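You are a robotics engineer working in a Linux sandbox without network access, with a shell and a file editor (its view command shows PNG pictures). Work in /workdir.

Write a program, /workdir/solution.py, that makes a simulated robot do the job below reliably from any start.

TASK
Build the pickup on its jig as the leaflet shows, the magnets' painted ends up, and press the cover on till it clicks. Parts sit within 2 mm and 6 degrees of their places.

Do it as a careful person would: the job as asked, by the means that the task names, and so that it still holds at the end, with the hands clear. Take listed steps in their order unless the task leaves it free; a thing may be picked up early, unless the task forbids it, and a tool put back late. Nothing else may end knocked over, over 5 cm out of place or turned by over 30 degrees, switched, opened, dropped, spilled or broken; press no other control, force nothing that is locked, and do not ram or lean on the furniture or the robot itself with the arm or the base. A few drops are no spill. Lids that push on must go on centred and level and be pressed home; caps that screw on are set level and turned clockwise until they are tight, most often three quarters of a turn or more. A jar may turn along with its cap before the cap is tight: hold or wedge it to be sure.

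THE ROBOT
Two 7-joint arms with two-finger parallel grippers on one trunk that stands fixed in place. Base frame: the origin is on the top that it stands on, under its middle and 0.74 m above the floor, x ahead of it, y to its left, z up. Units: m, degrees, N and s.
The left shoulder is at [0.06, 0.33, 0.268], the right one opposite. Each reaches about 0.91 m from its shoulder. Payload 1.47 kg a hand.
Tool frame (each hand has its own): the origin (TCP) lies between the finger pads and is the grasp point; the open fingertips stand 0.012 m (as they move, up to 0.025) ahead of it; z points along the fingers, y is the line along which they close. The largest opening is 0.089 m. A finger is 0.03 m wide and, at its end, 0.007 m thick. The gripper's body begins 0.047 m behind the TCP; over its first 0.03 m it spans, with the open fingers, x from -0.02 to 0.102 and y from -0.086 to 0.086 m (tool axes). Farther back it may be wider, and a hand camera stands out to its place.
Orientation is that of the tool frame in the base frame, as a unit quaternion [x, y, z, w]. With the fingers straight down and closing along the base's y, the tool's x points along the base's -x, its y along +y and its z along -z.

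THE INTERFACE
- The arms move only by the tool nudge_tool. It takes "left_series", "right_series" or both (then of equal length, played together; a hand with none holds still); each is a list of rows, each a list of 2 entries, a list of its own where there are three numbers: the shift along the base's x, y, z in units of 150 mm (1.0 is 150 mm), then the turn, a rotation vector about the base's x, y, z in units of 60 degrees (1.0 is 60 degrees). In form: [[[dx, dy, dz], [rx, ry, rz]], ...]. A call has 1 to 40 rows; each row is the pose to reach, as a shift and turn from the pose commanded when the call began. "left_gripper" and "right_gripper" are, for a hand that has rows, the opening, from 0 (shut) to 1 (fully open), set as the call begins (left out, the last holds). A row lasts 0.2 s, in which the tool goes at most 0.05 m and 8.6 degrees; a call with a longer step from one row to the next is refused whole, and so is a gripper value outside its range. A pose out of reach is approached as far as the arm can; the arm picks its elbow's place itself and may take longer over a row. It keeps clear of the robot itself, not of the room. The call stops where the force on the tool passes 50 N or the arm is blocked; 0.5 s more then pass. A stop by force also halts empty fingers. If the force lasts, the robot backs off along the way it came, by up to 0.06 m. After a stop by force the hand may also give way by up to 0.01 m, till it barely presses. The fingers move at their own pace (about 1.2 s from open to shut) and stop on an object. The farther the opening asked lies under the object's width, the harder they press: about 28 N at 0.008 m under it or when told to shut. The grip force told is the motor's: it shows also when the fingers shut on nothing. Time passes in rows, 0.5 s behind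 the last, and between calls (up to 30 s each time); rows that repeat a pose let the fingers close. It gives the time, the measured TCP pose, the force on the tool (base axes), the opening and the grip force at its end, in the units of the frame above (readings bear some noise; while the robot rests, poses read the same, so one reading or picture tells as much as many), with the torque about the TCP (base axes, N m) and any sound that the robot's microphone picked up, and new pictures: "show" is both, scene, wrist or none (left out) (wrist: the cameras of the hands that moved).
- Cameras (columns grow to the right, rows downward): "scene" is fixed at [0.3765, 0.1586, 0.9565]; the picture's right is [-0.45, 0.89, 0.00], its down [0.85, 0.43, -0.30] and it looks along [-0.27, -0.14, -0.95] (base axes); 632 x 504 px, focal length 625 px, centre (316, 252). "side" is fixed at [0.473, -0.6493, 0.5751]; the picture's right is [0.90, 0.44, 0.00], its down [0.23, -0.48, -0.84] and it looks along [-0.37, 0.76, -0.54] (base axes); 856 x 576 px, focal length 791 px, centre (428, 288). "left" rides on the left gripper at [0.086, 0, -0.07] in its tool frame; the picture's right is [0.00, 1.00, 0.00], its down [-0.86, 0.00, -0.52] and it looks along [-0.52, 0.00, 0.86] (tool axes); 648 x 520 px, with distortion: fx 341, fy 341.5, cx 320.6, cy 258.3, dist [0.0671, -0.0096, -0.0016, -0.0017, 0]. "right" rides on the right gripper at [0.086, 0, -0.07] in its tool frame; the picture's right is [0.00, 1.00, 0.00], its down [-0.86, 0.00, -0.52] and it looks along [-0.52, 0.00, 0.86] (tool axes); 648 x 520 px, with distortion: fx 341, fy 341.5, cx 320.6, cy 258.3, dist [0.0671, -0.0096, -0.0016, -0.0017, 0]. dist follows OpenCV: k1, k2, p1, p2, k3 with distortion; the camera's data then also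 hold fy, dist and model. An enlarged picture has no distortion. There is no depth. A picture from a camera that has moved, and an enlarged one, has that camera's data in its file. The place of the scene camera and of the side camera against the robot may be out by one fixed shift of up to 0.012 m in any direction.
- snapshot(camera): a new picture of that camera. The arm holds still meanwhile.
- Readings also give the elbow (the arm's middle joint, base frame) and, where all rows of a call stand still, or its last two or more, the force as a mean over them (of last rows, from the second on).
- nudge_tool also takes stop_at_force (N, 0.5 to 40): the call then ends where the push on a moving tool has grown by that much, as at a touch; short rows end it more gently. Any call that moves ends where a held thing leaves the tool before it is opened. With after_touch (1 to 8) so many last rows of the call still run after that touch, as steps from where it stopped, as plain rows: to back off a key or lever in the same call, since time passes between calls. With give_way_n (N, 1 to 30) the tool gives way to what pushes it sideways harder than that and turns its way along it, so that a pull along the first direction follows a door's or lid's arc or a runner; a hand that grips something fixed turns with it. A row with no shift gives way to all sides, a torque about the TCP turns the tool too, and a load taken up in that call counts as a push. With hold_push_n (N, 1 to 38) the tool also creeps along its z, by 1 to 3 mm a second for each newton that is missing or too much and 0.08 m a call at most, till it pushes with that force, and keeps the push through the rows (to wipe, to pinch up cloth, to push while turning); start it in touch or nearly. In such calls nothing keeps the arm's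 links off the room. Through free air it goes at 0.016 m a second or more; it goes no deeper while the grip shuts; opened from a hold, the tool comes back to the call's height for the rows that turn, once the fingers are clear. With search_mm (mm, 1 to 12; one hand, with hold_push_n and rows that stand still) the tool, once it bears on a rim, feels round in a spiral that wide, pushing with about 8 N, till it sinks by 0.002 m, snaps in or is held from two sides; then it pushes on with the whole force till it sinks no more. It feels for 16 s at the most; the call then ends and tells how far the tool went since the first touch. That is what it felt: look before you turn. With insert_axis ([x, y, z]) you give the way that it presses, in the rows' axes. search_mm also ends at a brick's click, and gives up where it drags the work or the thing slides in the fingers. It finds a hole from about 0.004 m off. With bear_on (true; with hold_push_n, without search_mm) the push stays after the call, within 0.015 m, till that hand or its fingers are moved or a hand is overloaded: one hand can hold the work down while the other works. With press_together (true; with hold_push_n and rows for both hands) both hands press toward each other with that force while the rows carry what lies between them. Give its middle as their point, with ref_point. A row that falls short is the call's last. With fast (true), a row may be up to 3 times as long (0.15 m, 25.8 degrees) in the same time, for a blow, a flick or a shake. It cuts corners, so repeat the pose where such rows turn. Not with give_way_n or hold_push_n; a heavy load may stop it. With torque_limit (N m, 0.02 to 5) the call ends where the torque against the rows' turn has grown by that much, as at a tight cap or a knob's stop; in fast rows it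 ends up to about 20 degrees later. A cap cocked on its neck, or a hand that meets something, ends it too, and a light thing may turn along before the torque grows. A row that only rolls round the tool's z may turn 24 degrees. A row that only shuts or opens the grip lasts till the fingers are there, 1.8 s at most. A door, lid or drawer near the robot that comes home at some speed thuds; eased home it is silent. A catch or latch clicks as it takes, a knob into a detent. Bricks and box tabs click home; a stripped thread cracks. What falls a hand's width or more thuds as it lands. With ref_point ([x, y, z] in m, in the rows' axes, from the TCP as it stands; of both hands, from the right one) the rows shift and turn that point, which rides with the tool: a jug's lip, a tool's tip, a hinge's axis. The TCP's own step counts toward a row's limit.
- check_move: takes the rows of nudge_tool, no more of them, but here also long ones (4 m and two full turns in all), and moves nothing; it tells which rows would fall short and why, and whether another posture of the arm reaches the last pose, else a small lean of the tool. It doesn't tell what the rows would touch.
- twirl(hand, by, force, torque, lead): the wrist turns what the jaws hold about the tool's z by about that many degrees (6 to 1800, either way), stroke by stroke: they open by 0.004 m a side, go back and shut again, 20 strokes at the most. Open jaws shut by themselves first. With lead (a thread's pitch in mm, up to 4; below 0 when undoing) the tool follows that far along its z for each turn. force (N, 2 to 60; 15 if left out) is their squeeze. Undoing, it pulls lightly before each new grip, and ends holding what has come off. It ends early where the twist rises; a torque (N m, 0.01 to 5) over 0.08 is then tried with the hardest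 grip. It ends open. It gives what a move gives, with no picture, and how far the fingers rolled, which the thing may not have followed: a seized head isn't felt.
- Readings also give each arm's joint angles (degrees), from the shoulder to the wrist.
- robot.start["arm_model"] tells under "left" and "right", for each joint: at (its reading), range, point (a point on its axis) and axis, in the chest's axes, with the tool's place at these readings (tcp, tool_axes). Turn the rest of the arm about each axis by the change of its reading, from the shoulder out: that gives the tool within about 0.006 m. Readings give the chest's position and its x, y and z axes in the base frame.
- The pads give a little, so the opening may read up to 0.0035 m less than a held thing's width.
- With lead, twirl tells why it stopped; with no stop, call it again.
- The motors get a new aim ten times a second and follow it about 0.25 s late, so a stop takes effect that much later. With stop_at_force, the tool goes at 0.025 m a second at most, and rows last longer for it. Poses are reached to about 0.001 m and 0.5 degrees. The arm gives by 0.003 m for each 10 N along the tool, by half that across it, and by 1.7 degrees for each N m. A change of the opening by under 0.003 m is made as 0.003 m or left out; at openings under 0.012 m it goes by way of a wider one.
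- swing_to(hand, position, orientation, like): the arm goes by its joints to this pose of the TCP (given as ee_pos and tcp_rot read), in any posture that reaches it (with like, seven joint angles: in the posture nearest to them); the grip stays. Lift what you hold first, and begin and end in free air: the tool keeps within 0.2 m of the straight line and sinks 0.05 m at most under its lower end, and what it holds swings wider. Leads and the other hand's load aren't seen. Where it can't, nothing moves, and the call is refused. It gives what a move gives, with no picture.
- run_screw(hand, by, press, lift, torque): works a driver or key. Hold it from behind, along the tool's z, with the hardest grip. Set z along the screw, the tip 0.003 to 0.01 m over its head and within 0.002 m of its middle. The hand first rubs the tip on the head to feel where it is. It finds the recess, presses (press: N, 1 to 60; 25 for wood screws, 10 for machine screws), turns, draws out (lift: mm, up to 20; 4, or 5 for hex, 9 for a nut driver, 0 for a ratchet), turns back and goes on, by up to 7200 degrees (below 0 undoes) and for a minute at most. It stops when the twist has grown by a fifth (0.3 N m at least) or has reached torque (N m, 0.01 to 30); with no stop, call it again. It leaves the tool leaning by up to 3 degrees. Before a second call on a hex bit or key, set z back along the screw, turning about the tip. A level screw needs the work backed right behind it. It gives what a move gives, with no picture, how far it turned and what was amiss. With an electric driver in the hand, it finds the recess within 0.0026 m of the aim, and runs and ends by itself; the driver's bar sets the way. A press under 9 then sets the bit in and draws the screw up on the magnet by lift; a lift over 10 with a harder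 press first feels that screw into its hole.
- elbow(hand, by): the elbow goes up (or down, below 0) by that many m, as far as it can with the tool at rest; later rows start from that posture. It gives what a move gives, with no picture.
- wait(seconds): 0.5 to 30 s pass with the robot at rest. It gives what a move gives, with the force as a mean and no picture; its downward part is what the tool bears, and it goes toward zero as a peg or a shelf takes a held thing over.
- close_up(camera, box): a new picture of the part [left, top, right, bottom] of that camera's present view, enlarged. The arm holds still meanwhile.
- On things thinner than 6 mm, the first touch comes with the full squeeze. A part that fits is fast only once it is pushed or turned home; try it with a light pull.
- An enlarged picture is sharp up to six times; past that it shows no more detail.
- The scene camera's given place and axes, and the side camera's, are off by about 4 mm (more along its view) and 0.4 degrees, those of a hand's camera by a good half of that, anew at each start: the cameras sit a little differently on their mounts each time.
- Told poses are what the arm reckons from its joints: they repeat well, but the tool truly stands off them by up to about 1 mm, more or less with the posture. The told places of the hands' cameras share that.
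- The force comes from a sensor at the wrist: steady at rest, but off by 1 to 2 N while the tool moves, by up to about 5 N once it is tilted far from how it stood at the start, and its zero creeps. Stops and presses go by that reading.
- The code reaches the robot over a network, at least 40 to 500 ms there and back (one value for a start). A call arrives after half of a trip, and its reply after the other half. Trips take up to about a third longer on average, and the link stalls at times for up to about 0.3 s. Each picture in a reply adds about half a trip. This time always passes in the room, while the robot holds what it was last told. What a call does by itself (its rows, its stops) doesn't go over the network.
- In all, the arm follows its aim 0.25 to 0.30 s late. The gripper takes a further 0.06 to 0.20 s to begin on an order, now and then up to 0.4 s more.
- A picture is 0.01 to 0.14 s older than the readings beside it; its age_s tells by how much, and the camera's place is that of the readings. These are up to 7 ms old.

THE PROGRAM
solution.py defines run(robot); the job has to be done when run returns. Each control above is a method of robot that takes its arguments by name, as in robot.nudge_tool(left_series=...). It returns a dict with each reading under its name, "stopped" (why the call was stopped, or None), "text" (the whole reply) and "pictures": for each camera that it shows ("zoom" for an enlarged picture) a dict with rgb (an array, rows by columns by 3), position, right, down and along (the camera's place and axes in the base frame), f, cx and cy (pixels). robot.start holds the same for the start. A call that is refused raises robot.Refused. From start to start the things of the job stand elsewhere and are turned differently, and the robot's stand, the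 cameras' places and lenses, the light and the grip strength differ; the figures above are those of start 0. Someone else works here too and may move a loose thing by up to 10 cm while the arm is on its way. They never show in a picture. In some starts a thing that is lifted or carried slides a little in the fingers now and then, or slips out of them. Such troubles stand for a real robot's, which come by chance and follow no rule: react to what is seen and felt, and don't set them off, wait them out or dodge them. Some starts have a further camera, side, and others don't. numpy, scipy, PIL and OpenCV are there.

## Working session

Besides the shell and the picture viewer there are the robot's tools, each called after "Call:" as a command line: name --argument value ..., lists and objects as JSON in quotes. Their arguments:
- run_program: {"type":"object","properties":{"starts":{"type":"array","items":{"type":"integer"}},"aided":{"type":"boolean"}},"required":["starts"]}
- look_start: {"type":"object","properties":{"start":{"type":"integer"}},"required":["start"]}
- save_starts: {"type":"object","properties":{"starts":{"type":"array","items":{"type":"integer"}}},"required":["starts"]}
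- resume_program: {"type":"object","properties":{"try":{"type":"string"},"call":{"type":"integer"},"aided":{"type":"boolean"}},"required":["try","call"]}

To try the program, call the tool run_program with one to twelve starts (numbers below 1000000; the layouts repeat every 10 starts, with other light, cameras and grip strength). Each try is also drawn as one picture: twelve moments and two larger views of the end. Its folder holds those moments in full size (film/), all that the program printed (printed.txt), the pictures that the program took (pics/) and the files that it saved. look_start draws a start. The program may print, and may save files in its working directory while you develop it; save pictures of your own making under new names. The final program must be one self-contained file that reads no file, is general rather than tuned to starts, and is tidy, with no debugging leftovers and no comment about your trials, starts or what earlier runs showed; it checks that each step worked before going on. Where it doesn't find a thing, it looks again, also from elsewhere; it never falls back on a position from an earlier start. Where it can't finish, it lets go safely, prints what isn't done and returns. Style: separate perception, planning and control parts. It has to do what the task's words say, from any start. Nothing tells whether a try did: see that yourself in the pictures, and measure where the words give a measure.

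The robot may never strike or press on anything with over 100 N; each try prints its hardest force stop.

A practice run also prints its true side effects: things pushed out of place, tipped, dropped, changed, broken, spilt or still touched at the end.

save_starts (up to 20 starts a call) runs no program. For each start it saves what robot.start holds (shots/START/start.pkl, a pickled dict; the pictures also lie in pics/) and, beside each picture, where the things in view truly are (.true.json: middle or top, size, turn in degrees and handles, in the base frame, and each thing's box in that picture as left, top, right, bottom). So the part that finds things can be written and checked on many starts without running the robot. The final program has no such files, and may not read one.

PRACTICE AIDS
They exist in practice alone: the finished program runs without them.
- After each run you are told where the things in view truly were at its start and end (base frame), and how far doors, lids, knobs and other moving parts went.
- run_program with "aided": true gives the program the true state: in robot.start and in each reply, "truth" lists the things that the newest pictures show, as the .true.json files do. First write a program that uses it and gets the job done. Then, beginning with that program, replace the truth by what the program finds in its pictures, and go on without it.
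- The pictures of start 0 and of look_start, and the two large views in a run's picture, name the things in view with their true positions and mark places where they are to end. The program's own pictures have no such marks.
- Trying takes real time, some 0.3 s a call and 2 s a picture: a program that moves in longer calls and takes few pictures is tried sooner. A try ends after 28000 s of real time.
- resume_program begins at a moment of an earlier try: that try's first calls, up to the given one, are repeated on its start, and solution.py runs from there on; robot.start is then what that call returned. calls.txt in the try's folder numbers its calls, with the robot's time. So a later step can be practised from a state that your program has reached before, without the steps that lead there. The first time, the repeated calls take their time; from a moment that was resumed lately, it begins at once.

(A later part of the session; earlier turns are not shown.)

```bash
cd /workdir; cat src/c_see3.py src/d_arm.py; cat t63.py
```

```text
# ======================================================================================
# Perception: what is known to be on the table
# ======================================================================================

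class Bench:
    """The things that stand or lie about, and the steps that are built on the jig."""

    def __init__(self):
        self.things, self.built = [], []
        self.rays = {shape: [] for shape in MAGNETS}  # the latest lines of sight to dots of each paint

    def all(self, *shapes):
        return [thing for thing in self.things if thing.shape in shapes]

    def one(self, shape):
        return best_of(self.all(shape))

    def knows(self, *shapes):
        return all(any(thing.support > 0 for thing in self.all(shape)) for shape in shapes)

    def swap(self, old, new):
        self.things = [thing for thing in self.things if thing not in old] + new

    def seated(self, step):
        return Thing(step.shape, self.one(JIG).pose @ step.seat)

    def assembly(self):
        return [self.seated(step) for step in self.built] if self.all(JIG) else []

    def clear_lift(self, step):
        """The lift above its seat at which a part is well clear of the assembly."""
        return max(thing.corners[:, 2].max() for thing in self.all(JIG) + self.assembly()) + 7 - step.seat[2, 3]

    def solids(self, *without):
        return solids_of(thing for thing in self.things + self.assembly() if thing not in without)

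    def ground(self):
        """The things on which a loose part may rest."""
        return self.all(*FIXTURES) + [part for part in self.assembly() if part.shape not in MAGNETS]

    def solids_near(self, thing):
        return [solid for solid in self.solids(thing) if solid.distance(thing.middle) < 80]

    def wanted(self):
        """The shapes of the parts that are still to be built, one for each."""
        return [step.shape for step in STEPS if step not in self.built]

    def locate(self, shape, view):
        """Looks all over a view for a fixture or a larger part. The jig keeps its front once that is known."""
        if shape in PARTS:
            return self.at_rest(find_part(shape, view), [view])
        return find_fixture(shape, view, heading(self.one(JIG).pose[:3, 0]) if shape is JIG and self.built else None)

    def at_rest(self, thing, views):
        return settled(thing, views, self.ground()) if thing.lies and thing.shape.toppled else thing

    def is_real(self, thing, view):
        """Whether a thing shows well in a view and is no picture on the leaflet."""
        printed = any(solid.hides(view.at_height(thing.middle, 0)[None], view.eye)[0] for solid in solids_of(self.all(LEAFLET)))
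        return thing.support > (0.8 if thing.lies else thing.shape.proof) and thing.merit > 0.58 and not printed

    def search(self, shapes, view):
        """Looks for the fixtures, or for those of the larger parts that are still to be built."""
        for shape in shapes:
            found = self.locate(shape, view) if shape in FIXTURES or shape in self.wanted() else None
            if found and self.is_real(found, view):
                self.swap(self.all(shape), [best_of(self.all(shape) + [found])])

    def review(self, view):
        """Brings the things that a view shows up to date."""
        for thing in self.all(*FIXTURES) + self.all(*PARTS):
            if view.frames(thing.corners).mean() > 0.3:
                found = refit(thing, view, self.solids_near(thing), 0.0 if thing.shape in FIXTURES else None)
                found = self.at_rest(found, [view])
                if found.support < thing.shape.proof + 0.05 or not self.is_real(found, view):
                    found = best_of([found, self.locate(thing.shape, view)])
                if self.is_real(found, view):
                    self.swap([thing], [grounded(found, view, self.ground())])
        found = [magnet for shape in MAGNETS for magnet in self.magnets(shape, self.spots(shape, view), [view]) if magnet.support > 0.3]
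        stale = [magnet for magnet in self.all(*MAGNETS) if self.should_show(magnet, view)
                 or any(np.linalg.norm(magnet.cap - new.cap) < 10 for new in found if new.shape is magnet.shape)]
        self.swap(stale, found)

    def spots(self, shape, view):
        """The dots of a magnet's paint in a view, but for those that are printed or belong to the pickup."""
        blinds = solids_of(self.all(LEAFLET) + [part for part in self.assembly() if part.shape in MAGNETS])
        return [spot for spot in cap_spots(shape, view)
                if not any(solid.hides(view.at_height(spot, 0)[None], view.eye, 3.0)[0] for solid in blinds)]

    def magnets(self, shape, spots, views):
        found = [find_magnet(shape, spot, views, self.ground(), self.rays[shape]) for spot in spots]
        self.rays[shape] = (self.rays[shape] + [(views[0].eye, spot) for spot in spots])[-14:]
        return list(filter(None, found))

    def should_show(self, magnet, view):
        around = magnet.cap + np.c_[circle(12, corners=8), np.zeros(8)]
        return view.shows(around, self.solids_near(magnet)).all()

    def measure(self, thing, views):
        """A thing as a close view and some wider ones show it; None if they don't."""
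        if thing.shape in MAGNETS:
            spots = [spot for spot in self.spots(thing.shape, views[0])
                     if np.linalg.norm(views[0].at_height(spot, thing.cap[2]) - thing.cap) < 8]
            found = best_of(self.magnets(thing.shape, spots, views))
        else:
            found = self.at_rest(fit(thing, views, LOOSE, 2.0), views)
            if found.tilt < 3.5:
                level = Thing(thing.shape, flat(*found.pose[:3, 3], heading(found.pose[:3, 0])))
                found = grounded(fit(level, views, (1, 1, 1, 0.01, 0.01, 1), 1.0), views[0], self.ground())
            if Match(found, views[:1], 0.6).support(found.pose) < 0.25:
                return None
        return found if found and found.support > 0.45 else None

    def candidates(self, step):
        """The things that may serve for a step. One that was left on the jig goes first, as it is in the way."""
        things, base = self.all(step.shape), self.one(JIG).solids[0]
        return [thing for thing in things if base.distance((*thing.middle[:2], 0)) <= 0] or things

    def room_for(self, step, fixed):
        """The rack and a free shift that takes it away from a step's part right beside it, or (None, None)."""
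        for rack, part in itertools.product(self.all(RACK), self.candidates(step)):
            beside = [thing for thing in self.things if rack.solids[0].distance((*thing.middle[:2], 0)) > 0]
            shift = -32 * np.sign(carried(inverse(rack.pose), part.middle)[1]) * rack.pose[:3, 1]
            moved = rack.solids[0].placed(rigid(shift))
            if (part in beside and rack.solids[0].distance(part.corners).min() < 20
                    and all(moved.distance(thing.corners).min() > 20 for thing in beside)
                    and all(moved.distance(solid.corners).min() > 5 for solid in fixed)):
                return rack, shift
        return None, None

    def nearest(self, shape, point, within):
        near = [thing for thing in self.all(shape) if np.linalg.norm(thing.middle - point) < within]
        return min(near, key=lambda thing: np.linalg.norm(thing.middle - point), default=None)

    def sight_assembly(self, view, held, surely):
        """The jig's pose as a near view shows it, with that view's own errors; None if the jig is not there.

        held: the next part, unless it is set in; surely: whether the jig is known well enough to be only trimmed.
        """
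        jig, others = self.one(JIG), held.solids if held else []
        whole = Thing(assembly_shape(len(self.built), 0 if held else 1), jig.pose)
        found = fit(whole, [view], (1.5, 1.5, 1.5, 0.1, 0.1, 0.5), 1.5, others)
        if found.sight > 0.15 and (found.support < 0.6 or not surely):
            found = max(found, refit(whole, view, others, 0.0), key=lambda thing: thing.support + 0.03 * (thing is found))
        if found.sight > 0.15 and found.support < 0.55:
            anew = refit(replace(whole, pose=find_fixture(JIG, view, heading(jig.pose[:3, 0])).pose), view, others, 0.0)
            found = max(found, anew, key=lambda thing: thing.support + 0.1 * (thing is found))
        if found.support < 0.4:
            self.swap([jig], [replace(jig, support=jig.support * (found.sight < 0.3))])
            return jig.pose if self.knows(JIG) else None
        pose = self.by_bobbin(found.pose, view, others) if self.wanted()[0] in MAGNETS else found.pose
        top = carried(pose, UP * PIN_TOP)
        x, y, _ = view.at_height(top, PIN_TOP)
        self.swap([jig], [Thing(JIG, flat(x, y, 0, heading(pose[:3, 0])), found.support, found.sight)])
        return pose

    def by_bobbin(self, jig_pose, view, others):
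        """The jig's pose, trimmed to suit the bobbin, which has some play on its pins."""
        magnets = solids_of(Thing(step.shape, jig_pose @ step.seat) for step in self.built if step.shape in MAGNETS)
        bobbin = fit(Thing(BOBBIN, jig_pose @ STEPS[1].seat), [view], (0.5, 0.5, 0.5, 0.1, 0.1, 0.5), 1.0, others + magnets)
        return bobbin.pose @ inverse(STEPS[1].seat) if bobbin.support > 0.6 else jig_pose

    def lift_of(self, step, view, jig_pose):
        """How far a part stands above its seat; None if the view doesn't show it there."""
        seat = jig_pose @ step.seat
        others = solids_of(Thing(built.shape, jig_pose @ built.seat) for built in self.built
                           if step.shape is not COVER or built.shape in MAGNETS)
        found = max((fit(Thing(step.shape, raised(seat, lift)), [view], (0.3, 0.3, 3, 2, 2, 0.5), 1.2, others)
                     for lift in np.arange(0, step.caught + 2, 2.0)), key=lambda part: part.support)
        return float(gap(seat, found.pose)[2]) if found.support > 0.5 else None


# ======================================================================================
# Planning: the robot's shape and reach
# ======================================================================================

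def beads(start, end, radius, spacing=28.0):
    """Spheres (x, y, z, radius) strung from one point to another."""
    count = int(np.ceil(np.linalg.norm(np.subtract(end, start)) / spacing)) + 1
    return np.c_[np.linspace(start, end, count), np.full(count, float(radius))]


@cache
def hand_spheres(opening):
    """The gripper without its fingertips, with the camera, in the tool frame."""
    w = opening / 2
    parts = [beads((0, 0, -150), (0, 0, -120), 40), beads((40, 0, -112), (88, 0, -82), 11, 15),
             beads((99, -4, -78), (99, 4, -78), 21), beads((-42, -13, -107), (-42, 13, -107), 17),
             beads((-42, -13, -92), (-42, 13, -92), 17)]
    for s in (-1, 1):
        parts += [beads((0, 20 * s, -110), (0, 26 * s, -72), 31),
                  beads((0, 48 * s, -66), (0, (w + 24) * s, tip_reach(opening) - 58), 17, 18),
                  beads((0, (w + 9) * s, tip_reach(opening) - 42), (0, (w + 4) * s, tip_reach(opening) - 28), 12, 14)]
    return np.vstack(parts)


@cache
def guard_spheres(opening):
    """The room that the robot's control keeps between a hand and the arms' columns, in the tool frame."""
    jaws = [[(0, s * (42.6 + 0.3 * opening), -47, 36.5), (0, s * (0.45 * opening - 2.6), 9.7, 43.8)] for s in (-1, 1)]
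    return np.array([(97, 0, -75, 32), (-28, 0, -87, 52), *jaws[0], *jaws[1]])


LOAD_SPHERE = np.array([0.0, 0, 10, 45])


class Arm:
    """Kinematics of one arm. Postures are arrays of seven joint angles, singly or in stacks."""

    UPPER = np.array([52.5, 0.0, 293.0])
    FORE = np.array([-77.5, 0.0, 342.5])
    WRIST_TO_TCP = np.array([-76.0, 0.0, 246.8])
    FLIP = np.diag([-1.0, -1.0, 1.0])
    LINKS = ((0, (0, 0, -240), (0, 0, -20), 46), (1, (0, -5, 0), (0, 30, 0), 51),
             (2, (0, 78, 0), (0, 74, 107), 49), (2, (0, 45, 122), (0, 0, 132), 47), (2, (0, 0, 160), (0, 0, 200), 45),
             (3, (15, 0, 230), (52, 0, 293), 47), (4, (0, -72, 0), (-70, -72, 95), 46),
             (4, (-77, -40, 110), (-77, 0, 100), 45), (4, (-77, 0, 130), (-77, 0, 190), 43),
             (5, (0, -20, -130), (0, -58, -90), 38), (5, (0, -60, -60), (0, -50, 0), 40),
             (6, (0, 25, 0), (-76, 0, 0), 44), (6, (-76, 0, 25), (-76, 0, 80), 41))
    COLUMN = np.array([(16, 0, 64, 47), (-23, -6, 67, 54), (-9, 2, 127, 42), (11, -4, 139, 43), (-4, 3, 188, 50), (0, 0, 250, 53)])

    def __init__(self, start, hand):
        model = start["arm_model"][hand]
        chest = np.array(start["chest axes"]).T
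        self.shoulder = 1000 * (chest @ model["point"][0] + start["chest position"])
        self.side = float(np.sign(model["axis"][0][2]))
        self.signs = np.array([self.side, 1.0] * 3 + [self.side])
        self.limits = np.array(model["range"])
        strings = [(link, beads(a, b, r) * [1, self.side, 1, 1]) for link, a, b, r in self.LINKS]
        self.link_of = np.concatenate([np.full(len(s), link) for link, s in strings])
        self.link_spheres = np.vstack([s for _, s in strings])
        self.column = self.COLUMN * [1, -np.sign(self.shoulder[1]), 1, 1] + np.r_[self.shoulder[:2], 0, 0]

    def frames(self, postures):
        """Rotations and origins of the foot, the six links and the tool."""
        q = np.atleast_2d(postures) * self.signs
        R = [np.tile(np.eye(3), (len(q), 1, 1))]
        for i, axis in enumerate("zyzyzyz"):
            R.append(R[-1] @ spin(axis, q[:, i]))
        R[7] = R[7] @ self.FLIP
        shoulder = np.tile(self.shoulder, (len(q), 1))
        elbow = shoulder + R[3] @ self.UPPER
        wrist = elbow + R[4] @ self.FORE
        origins = [shoulder] * 4 + [elbow, wrist, wrist, wrist + R[6] @ self.WRIST_TO_TCP]
        return np.stack(R, 1), np.stack(origins, 1)

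    def tool(self, posture):
        R, origins = self.frames(posture)
        return rigid(origins[0, 7], R[0, 7])

    def on_tool(self, postures, points):
        R, origins = self.frames(postures)
        return origins[:, 7, None] + points @ R[:, 7].transpose(0, 2, 1)

    def spheres(self, postures, opening, loaded=False):
        """Centres, radii and link numbers of the spheres that enclose the arm, the hand (7) and, if asked, its load."""
        hand = np.vstack([hand_spheres(opening)] + [LOAD_SPHERE] * loaded)
        local = np.vstack([self.link_spheres, hand])
        link = np.r_[self.link_of, np.full(len(hand), 7)]
        R, origins = self.frames(postures)
        return origins[:, link] + np.einsum("nsij,sj->nsi", R[:, link], local[:, :3]), local[:, 3], link

    def margin(self, postures):
        """How far the nearest joint is from the end of its range."""
        return np.minimum(postures - self.limits[:, 0], self.limits[:, 1] - postures).min(-1)

    def postures(self, T, step=4.0):
        """All postures within range that reach a tool pose, for evenly spaced angles of the last joint."""
        q7 = np.arange(self.limits[6, 0] + 1, self.limits[6, 1], step)
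        R6 = T[:3, :3] @ self.FLIP @ spin("z", -q7)
        reach = T[:3, 3] - R6 @ self.WRIST_TO_TCP - self.shoulder
        a, b = np.linalg.norm(self.UPPER), np.linalg.norm(self.FORE)
        cosine = ((reach ** 2).sum(1) - a * a - b * b) / (2 * a * b)
        q4 = angle_between(self.UPPER, self.FORE) + np.degrees(np.arccos(np.clip(cosine, -1, 1)))
        in_forearm = spin("y", -q4) @ self.UPPER + self.FORE
        pitch_axis = R6[:, :, 1]
        across = reach - (reach * pitch_axis).sum(1, keepdims=True) * pitch_axis
        share = in_forearm[:, 2] / np.maximum(np.linalg.norm(across, axis=1), 1e-9)
        ok = (np.abs(cosine) < 1) & (np.abs(share) < 1)
        found = []
        for wrist_way, shoulder_way in itertools.product((1, -1), repeat=2):
            rest = wrist_way * np.sqrt(np.maximum(1 - share ** 2, 0))
            z = share[:, None] * unit(across) + rest[:, None] * np.cross(pitch_axis, unit(across))
            x = unit((reach - in_forearm[:, 2:] * z) * np.sign(in_forearm[:, :1]))
            R4 = np.stack([x, np.cross(z, x), z], 2)
            S, W, s = R4 @ spin("y", -q4), R4.transpose(0, 2, 1) @ R6, shoulder_way
            angles = np.degrees([np.arctan2(s * S[:, 1, 2], s * S[:, 0, 2]), s * np.arccos(np.clip(S[:, 2, 2], -1, 1)),
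                                 np.arctan2(s * S[:, 2, 1], -s * S[:, 2, 0]), np.radians(q4),
                                 np.arctan2(-W[:, 0, 1], W[:, 1, 1]), np.arctan2(-W[:, 2, 0], W[:, 2, 2]),
                                 np.radians(q7)])
            found.append(angles.T[ok] * self.signs)
        found = np.vstack(found)
        return found[self.margin(found) > 0]

    def follow(self, posture, T):
        """The posture that the arm drifts into on a straight move to a tool pose, or None if it cannot."""
        q = np.array(posture, float)
        for _ in range(60):
            R, origins = (a[0] for a in self.frames(q))
            error = gap(rigid(origins[7], R[7]), T)
            size = max(np.linalg.norm(error[:3]) / 15, np.linalg.norm(error[3:]) / 6)
            if size < 0.01:
                return q
            axes = np.array([R[i + 1][:, 1 if i % 2 else 2] for i in range(7)]) * self.signs[:, None]
            J = np.vstack([np.radians(np.cross(axes, origins[7] - origins[1:])).T, axes.T])
            q = q + J.T @ np.linalg.solve(J @ J.T + 1e-3 * np.eye(6), error / max(size, 1))
            if self.margin(q) < 0:
                return None
        return None
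exec(open('sn.py').read().split("if __name__")[0])
exec(open('crop.py').read().split('\n',2)[2].split('if __name__')[0])
CASES=[('027_start25',COVER,337,9999),('035_start0',COVER,128,200),('034_start6',COVER,320,999),('035_start2',BOBBIN,110,200),('022_start5',BOBBIN,235,999),('027_start23',BOBBIN,72,999),('035_start12',PLATE,42,70),('034_start8',BOBBIN,77,999)]
NM={COVER:'cover',BOBBIN:'bobbin',PLATE:'copper'}
ims=[]
for run,shape,a,b in [CASES[int(i)] for i in sys.argv[1:]]:
    R=Run(run); n=0
    for k,(nm,kw,r) in enumerate(R.L,1):
        if nm=='close_up' and a<=k<=b and n<8:
            x=[x for x in r['truth'] if NM[shape] in x['name']]
            if not x: continue
            p=1e3*np.array(x[0]['centre']); v=R.view(k)
            if not v.frames(p): continue
            B=Bench(); last=[y for y in R.N if y[1]=='review' and y[0]<=k][-1]; B.things=[Thing(SH[m],q) for m,q in last[3] if m in('jig','rack','board')]
            t0=time.time(); f=B.locate(shape,v); n+=1; c=f.middle-4*f.pose[:3,1]*(shape is not COVER)
            print(run,k,'px %.1f'%v.scale(p),'err',(c-p).round(1),'tilt',round(f.tilt),x[0]['tilt'],'s %.2f/%.2f'%(f.support,f.sight),'%.1fs'%(time.time()-t0))
            im=crop(v,p,55,things=[f]); cv2.putText(im,str(k),(5,18),0,0.55,(0,255,255),1); ims.append(im)
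sheet(ims,8,0.8,'/workdir/pics/a%s.png'%sys.argv[1])
```

```bash
cd /workdir; cat src/e_plan.py
```

```text
# ======================================================================================
# Planning: which hand takes a thing, how, in which posture and by which way
# ======================================================================================

TRUNK = [Solid(circle(46), 0, 92), Solid(rectangle(186, 50, x=-22), 92, 112),
         Solid(circle(20), 0, 700, rigid((-15, 0, 110), spin("y", -14)))]
ARM_FEET = [Solid(circle(62, 60, y), 0, 12) for y in (-330, 330)]
# What the cameras don't look at stays out of bounds: the room beyond the bench, and the neighbours' places.
OUT_OF_BOUNDS = [Solid(rectangle(400, 3000, x=x), 0, 2000) for x in (-460, 810)]
OUT_OF_BOUNDS += [Solid(rectangle(3000, 800, y=y), 0, 300) for y in (-1060, 1060)]
OUT_OF_BOUNDS += [Solid(rectangle(3000, 400, y=y), 0, 2000) for y in (-1080, 1080)]
UNSEEN_ROWS = [Solid(rectangle(600, 3000, x=x), 0, 280) for x in (-400, 620)]  # where tall things may stand
PARKED = np.array([90.0, -30, 0, 40, 0, 110, 0])
AWKWARD_COST = 160.0  # above which a grasp is worth a closer look, or making room for
DETOUR_COST = 1000.0  # of a grasp that only serves to set a part down somewhere else
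SWING_COST = 120.0  # of carrying a part high, by the joints, in place of straight and low
TRAVEL_FLOOR = 56.0  # no part of a hand that goes by the joints comes lower
LOW_FLOOR, SKIM = 17.0, 9.0  # a part that is carried low keeps so far over this height, and over all that is higher


def back_row(jig, leaflet):
    """Whatever may stand along the back of the table, and wherever the leaflet may stand if it was not seen."""
    stand = LEAFLET.solids[0]
    unseen = [] if leaflet else [Solid(stand.outline, -400, 400, jig.pose @ rigid((0, 165, 0)) @ stand.pose)]
    return [Solid(rectangle(3000, 600, y=650), 0, 300, jig.pose)] + unseen


def is_tall(solid):
    return solid.high > 60


def other_hand(hand):
    return HANDS[1 - HANDS.index(hand)]


@cache
def finger_points(width, opening):
    """Points that fill the room that the fingertips take up as they close from an opening to a width."""
    across = np.linspace(width / 2, opening / 2 + 7, 4)
    blades = list(itertools.product(np.linspace(-15, 15, 11), across, (0, -6, -12, -19, -26)))
    bosses = list(itertools.product((-8, -3, 3, 8), [opening / 2 + 13], (-8, -14, -20, -26)))
    points = np.array(blades + bosses) + [0, 0, tip_reach(width)]
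    return np.vstack([points, points * [1, -1, 1]])


def shortfall(value, wanted):
    return np.maximum(wanted - value, 0)


def spheres_apart(centres, radii, other_centres, other_radii):
    """The least gap between two sets of spheres, for each of a stack."""
    squares = ((centres ** 2).sum(2)[:, :, None] + (other_centres ** 2).sum(2)[:, None]
               - 2 * centres @ other_centres.transpose(0, 2, 1))
    return (np.sqrt(np.maximum(squares, 0)) - radii[:, None] - other_radii).min((1, 2))


def between(start, goal, step):
    """Postures on the straight way from one to another."""
    return np.linspace(start, goal, int(np.abs(goal - start).max() / step) + 2)


def load_spheres(shape, grip, width):
    """Spheres, in the tool frame, that mark out a hand, its fingertips and the part between them."""
    tips = list(itertools.product((-15, 0, 15), (-width / 2 - 7, width / 2 + 7), tip_reach(width) - np.array([0, 15])))
    points = np.vstack([tips, carried(grip, shape.edges[::len(shape.edges) // 60 + 1, 0])])
    return np.vstack([hand_spheres(width), np.c_[points, np.zeros(len(points))]])


def bowed(start, goal, bow, long_way):
    """Tool poses on a bow from one pose to another, turning about the upright the short or the long way round."""
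    turn, chord = goal[:3, :3] @ start[:3, :3].T, gap(start, goal)[:3]
    yaw = wrapped(2 * heading(Rotation.from_matrix(turn).as_quat()[[3, 2]]))
    tip = untwist(rigid(R=spin("z", -yaw) @ turn))
    yaw -= np.copysign(360, yaw) * long_way
    count = int(max(np.linalg.norm(chord) * (1 + 2 * abs(bow)) / 16, np.hypot(yaw, np.linalg.norm(tip)) / 6)) + 2
    return np.array([rigid(start[:3, 3] + t * chord + 4 * t * (1 - t) * bow * np.cross(UP, chord),
                           spin("z", t * yaw) @ twist(t * tip)[:3, :3] @ start[:3, :3]) for t in np.linspace(0, 1, count)])


def skimming(way, load, room):
    """The poses of a way, each at the height at which a load just passes over what lies there."""
    centres, radii = np.array([carried(pose, load[:, :3]) for pose in way]), load[:, 3]
    floor = np.full(centres.shape[:2], LOW_FLOOR)
    for solid in room:
        heights = solid.corners[:, 2]
        if heights.max() > LOW_FLOOR and not is_tall(solid):
            over = solid.distance(centres * [1, 1, 0] + UP * heights.mean()) < radii + 12
            floor[over] = np.maximum(floor[over], heights.max())
    rises = (floor + SKIM + radii - centres[..., 2]).max(1)
    rises[[0, -1]] = np.maximum(rises[[0, -1]], 0)
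    rows = np.arange(len(way))
    levels = (way[:, 2, 3] + rises - 8 * np.maximum(np.abs(rows - rows[:, None]) - 1, 0)).max(1)
    return [raised(pose, level - pose[2, 3]) for pose, level in zip(way, levels)]


def restings(thing):
    """Ways of setting a thing on the table at its place: the pose to let it go in, the pose it settles in, and a cost.

    A long part that lies on its side is turned so far that it falls upright.
    """
    def lowered(pose):
        return raised(pose, -Thing(thing.shape, pose).corners[:, 2].min())

    level = flat(*thing.middle[:2], 0, heading(thing.pose[:3, 0]))
    if not thing.lies:
        return [(level, level, 0)]
    uprights = [level @ flat(0, 0, 0, turn) for turn in (0, -45, 45, -90, 90) if thing.shape.toppled]
    return [(lowered(thing.pose), lowered(thing.pose), 150)] + [
        (lowered(pose @ rigid(R=spin("x", np.copysign(roll, thing.pose[2, 1])))), pose, roll) for pose in uprights for roll in (28, 38)]


@dataclass(eq=False)
class Option:
    """A pose in which a hand could do a piece of work, and the shift that takes it clear of the work."""
    hand: str
    tool: np.ndarray
    cost: float
    jaws: tuple = (40.0, 40.0)  # the openings between which the fingers move there
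    way_out: tuple = (0, 0, 0)
    thing: Thing = None
    grasp: Grasp = None
    hover: np.ndarray = None  # the pose above it at which the hand is free to travel
    posture: np.ndarray = None  # the arm's, while it hovers
    way: list = None  # the poses by which a part is carried there straight and low

    @property
    def close(self):
        return shifted(self.tool, self.way_out)


def viewpoints(centre, distance, yaws, mounts):
    """Options for looking at a point past the fingers, the more nearly from above the better."""
    options = []
    for hand, yaw, lean in itertools.product(HANDS, yaws, (-16, -34, 2, -48)):
        R = fingers_down(yaw, lean)
        eye = centre - distance * R @ spin("y", -16) @ UP
        options.append(Option(hand, rigid(eye - R @ mounts[hand][:3, 3], R), 1.5 * abs(lean + 16)))
    return options


class Planner:
    """Ranks poses and postures by their distance from the robot itself, its limits and the room, and finds ways."""

    def __init__(self, start):
        self.arms = {hand: Arm(start, hand) for hand in HANDS}
        self.columns = np.vstack([arm.column for arm in self.arms.values()])
        self.chance = np.random.default_rng(0)
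        self.shunned = []  # options that came to nothing
        self.refused = {hand: [] for hand in HANDS}  # postures by or to which the robot would not go

    def keep_off(self, centres, radii):
        """How far each of a stack of sets of spheres is from the arms' columns."""
        return spheres_apart(centres, radii, self.columns[None, :, :3], self.columns[:, 3])

    def slanted(self, tool, shift, opening):
        """A shift upwards, slanted in the plane of the pads as far as the hand needs to get past the columns."""
        guard, across = guard_spheres(opening), tool[:3, 1]
        nearest = min(self.arms.values(), key=lambda arm: np.linalg.norm(arm.shoulder - tool[:3, 3]))
        outward = unit((tool[:3, 3] - nearest.shoulder) * [1, 1, 0])
        for slant in np.linspace(0, 0.6, 7):
            way = shift + slant * np.linalg.norm(shift) * (outward - across * (across @ outward))
            keep_off = self.keep_off(carried(tool, guard[:, :3]) + np.linspace(0, way, 8)[:, None], guard[:, 3])
            if keep_off.min() > min(keep_off[0] - 0.5, 8):
                break
        return way

    def hovering(self, tool, opening):
        """The pose above a tool pose at which the hand is free to travel."""
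        spheres = np.vstack([hand_spheres(40.0), LOAD_SPHERE])
        rise = max(TRAVEL_FLOOR + 10 - (carried(tool, spheres[:, :3])[:, 2] - spheres[:, 3]).min(), 0)
        return shifted(tool, self.slanted(tool, UP * rise, opening))

    def hand_cost(self, tool, jaws, room):
        """The cost of a tool pose's nearness to things; infinite if the hand would touch one."""
        tips, spheres = carried(tool, finger_points(*jaws)), hand_spheres(jaws[1])
        centres, radii = carried(tool, spheres[:, :3]), spheres[:, 3]
        guard = guard_spheres(jaws[1])
        keep_off = self.keep_off(carried(tool, guard[None, :, :3]), guard[:, 3])[0]
        if keep_off < 1.5 or tips[:, 2].min() < 0.2:
            return np.inf
        finger_room, hand_room = 99.0, (centres[:, 2] - radii).min()
        for solid in room + TRUNK:
            distance = solid.distance(tool[:3, 3])
            if distance < 70:
                finger_room = min(finger_room, solid.distance(tips).min())
            if distance < 200:
                hand_room = min(hand_room, (solid.distance(centres) - radii).min())
            if finger_room < 0.2 or hand_room < 0:
                return np.inf
        return 1.5 * shortfall(finger_room, 5) ** 2 + 2 * shortfall(hand_room, 15) + 0.6 * shortfall(keep_off, 13) ** 2

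    def robot_room(self, hand, centres, radii, link, idle):
        """How near each of a stack of arms comes to itself, to the other arm in the posture idle, and to the trunk."""
        own = np.min([spheres_apart(centres[:, link == k], radii[link == k], centres[:, link <= k - 3], radii[link <= k - 3])
                      for k in (5, 6, 7)], 0)
        centres, radii = centres[:, link >= 3], radii[link >= 3]
        other = spheres_apart(centres, radii, *self.arms[other_hand(hand)].spheres(idle, 40.0)[:2])
        trunk = np.min([(solid.distance(centres) - radii).min(1) for solid in TRUNK], 0)
        return np.column_stack([own, other, trunk])

    def posture_costs(self, hand, postures, opening, room):
        arm = self.arms[hand]
        centres, radii, link = arm.spheres(postures, opening)
        robot = self.robot_room(hand, centres, radii, link, PARKED).min(1)
        centres, radii = centres[:, (link >= 2) & (link < 7)], radii[(link >= 2) & (link < 7)]
        lowest = (centres[..., 2] - radii).min(1)
        clear = np.min([lowest] + [(solid.distance(centres) - radii).min(1) - 16 * is_tall(solid)
                                   for solid in room if solid.high > lowest.min() - 50], 0)
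        margin, shoulder, elbow, wrist = arm.margin(postures), postures[:, 1], postures[:, 3], np.abs(postures[:, 5])
        costs = (0.03 * shortfall(robot, 50) ** 2 + 0.04 * shortfall(clear, 50) ** 2 + 0.1 * shortfall(margin, 25) ** 2
                 + 0.05 * shortfall(shoulder, -70) ** 2 + 0.05 * shortfall(elbow, 65) ** 2 + 0.05 * shortfall(wrist, 25) ** 2
                 + 0.04 * np.abs(postures[:, [2, 4]]).sum(1))
        return np.where((robot > 3) & (clear > 8) & (margin > 3) & (elbow > 32), costs, np.inf)

    def ranked(self, options, now, room):
        """Yields the options that the robot can take up, each with a posture, the cheaper ones first.

        now: the present posture of each arm; a long way from there counts against an option.
        """
        order, unknown = itertools.count(), 16  # what is put on an option's cost till its posture is known
        queue = [(option.cost + unknown, next(order), False, option) for option in options]
        heapq.heapify(queue)
        while queue:
            _, _, is_clear, option = heapq.heappop(queue)
            if option.posture is not None:
                yield from filter(None, [self.confirmed(option, room)])
            elif not is_clear:
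                cost = option.cost + self.hand_cost(option.tool, option.jaws, room) + 40 * self.failures_like(option)
                if np.isfinite(cost):
                    heapq.heappush(queue, (cost + unknown, next(order), True, replace(option, cost=cost)))
            else:
                for cost, posture in self.best_postures(option, now[option.hand], room):
                    heapq.heappush(queue, (cost, next(order), True, replace(option, cost=cost, posture=posture)))

    def confirmed(self, option, room):
        """An option with the pose and the posture in which the arm hovers above it; None if it can't go down from there."""
        opening = option.jaws[1]
        if option.thing and option.thing.corners[:, 2].min() < 3:
            option = replace(option, way_out=self.slanted(option.tool, option.thing.way_out, opening))
        hover = self.hovering(option.close, opening)
        postures = [self.arms[option.hand].follow(option.posture, pose) for pose in (option.tool, hover)]
        if any(posture is None for posture in postures):
            return None
        cost = (sum(self.hand_cost(pose, option.jaws, room) for pose in [option.tool, *np.linspace(option.close, hover, 4)])
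                + self.posture_costs(option.hand, np.array(postures), opening, room).sum())
        return replace(option, hover=hover, posture=postures[1]) if np.isfinite(cost) else None

    def failures_like(self, option):
        gaps = [gap(failed.tool, option.tool) for failed in self.shunned if failed.hand == option.hand]
        return sum(np.linalg.norm(way[:3]) < 25 and np.linalg.norm(way[3:]) < 20 for way in gaps)

    def refusals_near(self, hand, postures):
        return sum((np.abs(postures - refused).max(1) < 12 for refused in self.refused[hand]), np.zeros(len(postures)))

    def best_postures(self, option, now, room):
        """Yields (cost, posture) for a few unlike postures that reach an option's pose."""
        postures = self.arms[option.hand].postures(option.tool, 6.0)
        if len(postures):
            way = np.abs(postures - now)
            costs = option.cost + 0.015 * way.sum(1) + 0.1 * shortfall(150, way[:, 0]) + 12 * (way.max(1) > 35)
            costs += self.posture_costs(option.hand, postures, option.jaws[1], room) + 30 * self.refusals_near(option.hand, postures)
            costs += sum(80 * (np.abs(postures - failed.posture).max(1) < 30) for failed in self.shunned if failed.hand == option.hand)
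            for _ in range(3):
                best = costs.argmin()
                if np.isfinite(costs[best]):
                    yield costs[best], postures[best]
                costs[np.abs(postures - postures[best]).max(1) < 40] = np.inf

    def carrying(self, start, posture, options, load, room, ceiling=DETOUR_COST):
        """The cheapest of some options to which a hand can carry its load straight and low, with that way; or None."""
        options = [replace(option, cost=option.cost + self.hand_cost(option.tool, option.jaws, room) + 40 * self.failures_like(option)
                           + 0.05 * np.linalg.norm(gap(start, option.tool)[3:])) for option in options]
        best = Option(None, None, ceiling)
        for option in sorted(options, key=lambda option: option.cost)[:8]:
            for bow, long_way in ((0, False), (0.15, False), (-0.15, False), (0, True), (0.35, False), (-0.35, False)):
                cost = option.cost + 80 * abs(bow) + 25 * long_way
                if cost + 15 < best.cost:
                    way = skimming(bowed(start, option.close, bow, long_way), load, room)
                    cost += self.way_cost(option, posture, way, room)
                    best = replace(option, cost=cost, way=way) if cost < best.cost else best
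        return best if best.way else None

    def way_cost(self, option, posture, way, room):
        """The cost of the postures that an arm drifts through on a way to an option; infinite if it can't follow."""
        postures = []
        for pose in way[:-1:2] + [way[-1], option.tool]:
            posture = self.arms[option.hand].follow(posture, pose)
            if posture is None:
                return np.inf
            postures.append(posture)
        leeway = self.leeway(option.hand, np.array(postures), option.jaws[1], room, PARKED)[:, :-1]
        costs = self.posture_costs(option.hand, np.array(postures), option.jaws[1], room)
        cost = costs[-1] + 0.3 * costs.max() + 8 * shortfall(self.arms[option.hand].margin(np.array(postures)).min(), 10)
        return cost if (leeway >= np.minimum(leeway[[0, -1]].min(0) - 2, 15)).all() else np.inf

    def resting_places(self, pick, grip, room):
        """Yields options for setting a held thing down: where it was, and on the bare table near there."""
        def option(release, rest, cost):
            return Option(pick.hand, raised(release, 1) @ inverse(grip), cost, pick.jaws, UP * 22, Thing(pick.thing.shape, rest))

        yield option(pick.thing.pose, pick.thing.pose, 300)
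        for (release, rest, cost), distance, direction in itertools.product(restings(pick.thing), (30, 50, 75), range(0, 360, 30)):
            shift = distance * level_direction(direction)
            corners = Thing(pick.thing.shape, shifted(rest, shift)).corners
            free = min(self.keep_off(corners[None], np.full(len(corners), 70.0))[0],
                       *(solid.distance(corners).min() - 80 * (solid in TRUNK) for solid in room + TRUNK))
            if free > 3:
                yield option(shifted(release, shift), shifted(rest, shift), cost + distance / 5 + 3 * shortfall(free, 30))

    def leeway(self, hand, postures, opening, room, idle):
        """For each posture: the room to the robot's own parts, to each tall thing, and to the floor of travel."""
        centres, radii, link = self.arms[hand].spheres(postures, opening, loaded=True)
        moving, guard = link >= 2, guard_spheres(opening)
        return np.column_stack([self.robot_room(hand, centres, radii, link, idle),
                                self.keep_off(self.arms[hand].on_tool(postures, guard[:, :3]), guard[:, 3]),
                                *[(solid.distance(centres[:, moving]) - radii[moving]).min(1) for solid in filter(is_tall, room)],
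                                (centres[:, moving, 2] - radii[moving]).min(1) - TRAVEL_FLOOR])

    def route(self, hand, start, goal, opening, room, idle, berth):
        """Postures that lead from one to another by straight joint moves with a wide berth, or None."""
        ends = self.leeway(hand, np.array([start, goal]), opening, room, idle).min(0)
        wanted = np.minimum(ends - 2, berth * np.r_[25, 100, 35, np.full(len(ends) - 4, 25), 0])

        def clear_share(a, b):
            postures = between(a, b, 2.5)
            clear = (self.leeway(hand, postures, opening, room, idle) >= wanted).all(1)
            for refused in self.refused[hand]:
                clear &= np.abs(postures - refused).max(1) >= min(15, 0.7 * np.abs([start, goal] - refused).max(1).min())
            return 1.0 if clear.all() else max(clear.argmin() - 1, 0) / len(clear)

        path = [start, goal] if clear_share(start, goal) == 1 else self.explore(hand, start, goal, clear_share)
        if path is None:
            return None
        route = [start]
        while len(path) > 1:
            farthest = next(k for k in range(len(path) - 1, 0, -1) if k == 1 or clear_share(path[0], path[k]) == 1)
            route.append(path[farthest])
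            path = path[farthest:]
        return [leg for a, b in zip(route, route[1:]) for leg in self.legs(hand, a, b)]

    def explore(self, hand, start, goal, clear_share):
        """Grows a tree of clear moves from either end until the two meet."""
        limits = self.arms[hand].limits + [8, -8]
        trees = [[[start]], [[goal]]]

        def grow(tree, towards):
            branch = min(tree, key=lambda path: np.abs(path[-1] - towards)[:6].sum())
            share = clear_share(branch[-1], towards)
            tree.append(branch + [branch[-1] + share * (towards - branch[-1])])
            return tree[-1], share == 1

        for turn in range(300):
            centre = start + self.chance.random() * (goal - start)
            sample = np.clip(centre + self.chance.normal(0, 20 + turn / 4, 7), *limits.T)
            ours, _ = grow(trees[turn % 2], sample)
            theirs, met = grow(trees[1 - turn % 2], ours[-1])
            if met:
                return (ours + theirs[-2::-1])[::-1 if turn % 2 else 1]
        return None

    def legs(self, hand, start, goal):
        """A joint move cut into pieces, in each of which the tool keeps near a straight line."""
        for count in range(1, 9):
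            postures = np.linspace(start, goal, 2 * count + 1)
            points = self.arms[hand].frames(postures)[1][:, 7]
            bulge = np.linalg.norm(points[1::2] - (points[:-1:2] + points[2::2]) / 2, axis=1)
            if bulge.max() < 60 and np.abs(goal - start)[:6].max() < 90 * count:
                break
        return list(postures[2::2])
```

```bash
cd /workdir; cat src/f_control.py
```

```text
# ======================================================================================
# Control: the arms and their cameras
# ======================================================================================

def series(hand, rows):
    """Rows of shifts and rotation vectors as the robot takes them."""
    return {hand + "_series": (np.array(rows) / np.repeat([150, 60], 3)).reshape(-1, 2, 3).tolist()}


class Hands:
    """The two arms, driven by poses. Keeps the latest readings and the poses last commanded."""

    FULL_OPENING = 88.9

    def __init__(self, robot):
        self.robot, self.readings = robot, dict(robot.start)
        self.aims = {hand: self.tool(hand) for hand in HANDS}
        self.clicks = 0

    def call(self, control, **arguments):
        try:
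            reply = getattr(self.robot, control)(**arguments)
        except self.robot.Refused as refusal:
            raise Refusal(f"the robot refused a move: {refusal}") from refusal
        self.readings.update(reply)
        self.clicks += any(line.startswith("heard") and ("snap" in line or "click" in line) for line in reply["text"].splitlines())
        return reply

    def tool(self, hand):
        R = Rotation.from_quat(self.readings[hand + "_tcp_rot"]).as_matrix()
        return rigid(1000 * np.array(self.readings[hand + "_ee_pos"]), R)

    def posture(self, hand):
        return np.array(self.readings[hand + "_joint angles"], float)

    def postures(self):
        return {hand: self.posture(hand) for hand in HANDS}

    def opening(self, hand):
        return 1000 * self.readings[hand + "_grip_width"]

    def rows(self, hand, poses, step):
        """The rows that lead straight from pose to pose in steps of some millimetres at most."""
        rows = [np.zeros(6)]
        for start, pose in zip([self.aims[hand], *poses], poses):
            way = gap(start, pose)
            count = int(np.ceil(max(np.linalg.norm(way[:3]) / step, np.linalg.norm(way[3:]) / 6.5, 1)))
            rows += list(np.linspace(rows[-1], gap(self.aims[hand], pose), min(count, 40) + 1)[1:])
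        return rows[1:]

    def nudge(self, hand, pose, step, opening=None, via=(), **feel):
        """Plays the rows of a move to a pose; feel holds nudge_tool's arguments for touching and pushing."""
        arguments = series(hand, self.rows(hand, [*via, pose], step))
        if opening is not None:
            arguments[hand + "_gripper"] = min(opening / self.FULL_OPENING, 1.0)
        reply = self.call("nudge_tool", **arguments, **feel)
        arrived = not reply["stopped"] and np.linalg.norm(gap(pose, self.tool(hand))[:3]) < 3
        self.aims[hand] = pose if arrived else self.tool(hand)
        return reply

    def move(self, hand, pose, opening=None, step=25.0):
        """Moves straight through free air."""
        for _ in range(2):
            reply = self.nudge(hand, pose, step, opening)
            if reply["stopped"]:
                raise Trouble(reply["stopped"])
            if self.aims[hand] is pose:
                return
        raise Trouble(f"the {hand} hand fell short of its pose")

    def can_follow(self, hand, way):
        """Whether the robot finds all of a way in reach."""
        rows = [gap(self.aims[hand], pose) for pose in way[::-(len(way) // 40 + 1)][::-1]]
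        return "short" not in self.call("check_move", **series(hand, rows))["text"]

    def glide(self, hand, way):
        """Follows a way of closely spaced poses through free air."""
        for first in range(0, len(way), 26):
            *via, pose = way[first:first + 26]
            reply = self.nudge(hand, pose, 24.0, via=via)
            if self.aims[hand] is not pose:
                raise Trouble(reply["stopped"] or f"the {hand} hand fell short on its way")

    def set_opening(self, hand, opening):
        self.nudge(hand, self.aims[hand], 1.0, opening)

    def feel_towards(self, hand, pose, force):
        """Moves slowly to a pose, or till the push has grown by a force."""
        start = self.aims[hand]
        reply = self.nudge(hand, pose, 2.0, stop_at_force=force)
        if "row's line" in (reply["stopped"] or ""):
            way = unit(gap(start, pose)[:3])
            self.aims[hand] = shifted(start, way * (gap(start, self.tool(hand))[:3] @ way))
        return reply

    def feel_for_hole(self, hand, force, width):
        """Presses down and feels round in a spiral till the held thing sinks in."""
        self.nudge(hand, self.aims[hand], 1.0, hold_push_n=force, search_mm=width, insert_axis=[0, 0, -1])
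        self.aims[hand] = self.tool(hand)

    def line_up(self, hand, pose, shifts, point=np.eye(4)):
        """Nears a pose by way of some shifts from it, trimming off how far a point of the tool stays beside its way.

        Gives the pose to command in order to reach the one wanted.
        """
        aim = pose @ point
        for shift in shifts:
            self.move(hand, shifted(aim, shift) @ inverse(point), step=12.0)
            error = gap(self.tool(hand) @ point, shifted(pose @ point, shift))
            error[:3] -= unit(shift) * (unit(shift) @ error[:3])
            trim = twist(0.7 * error)
            aim = rigid(aim[:3, 3] + trim[:3, 3], trim[:3, :3] @ aim[:3, :3])
        return aim @ inverse(point)

    def swing(self, hand, pose, posture):
        """Goes by the joints to a pose."""
        reply = self.call("swing_to", hand=hand, position=(pose[:3, 3] / 1000).tolist(), like=posture.tolist(),
                          orientation=Rotation.from_matrix(pose[:3, :3]).as_quat().tolist())
        self.aims[hand] = self.tool(hand) if reply["stopped"] else pose
        if reply["stopped"]:
            raise Trouble(reply["stopped"])


class Eyes:
    """The cameras on the hands."""

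    def __init__(self, hands):
        self.hands = hands
        self.lenses = hands.robot.start["pictures"]
        self.mounts = {hand: inverse(hands.tool(hand)) @ camera_pose(self.lenses[hand]) for hand in HANDS}
        self.trued = set()

    def box(self, hand, points):
        """The part of a hand camera's picture that frames some points."""
        lens = self.lenses[hand]
        size = np.array(lens["rgb"].shape[1::-1])
        p = carried(inverse(self.hands.tool(hand) @ self.mounts[hand]), points)
        pixels = np.clip([lens["cx"], lens["cy"]] + lens["f"] * p[:, :2] / np.maximum(p[:, 2:], 1), 0, size)
        half = size / 2 * max((np.ptp(pixels, axis=0) / size).max(), 1 / 6)
        middle = np.clip((pixels.min(0) + pixels.max(0)) / 2, half, size - half)
        return [int(round(v)) for v in np.r_[middle - half, middle + half]]

    def view(self, hand, points):
        """An enlarged view of some points."""
        picture = self.hands.call("close_up", camera=hand, box=self.box(hand, points))["pictures"]["zoom"]
        tool = self.hands.tool(hand)
        fingers = Thing(finger_shape(self.hands.opening(hand)), tool)
        return View(picture, tool @ self.mounts[hand], fingers.solids + TRUNK)

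    def view_round(self, hand, centre, radius):
        return self.view(hand, centre + np.c_[circle(radius), np.zeros(16)])

    def true_up(self, hand):
        """Measures, once, how a camera sits on its empty hand."""
        if hand not in self.trued:
            self.hands.set_opening(hand, 40)
            tool = self.hands.tool(hand)
            view = self.view(hand, carried(tool, [(18, -42, 28), (18, 42, 28), (-16, -42, -12), (-16, 42, -12)]))
            view.blinds = []
            mount = true_mount(view, tool, self.hands.opening(hand))
            if mount is not None:
                self.mounts[hand] = mount
                self.trued.add(hand)
```

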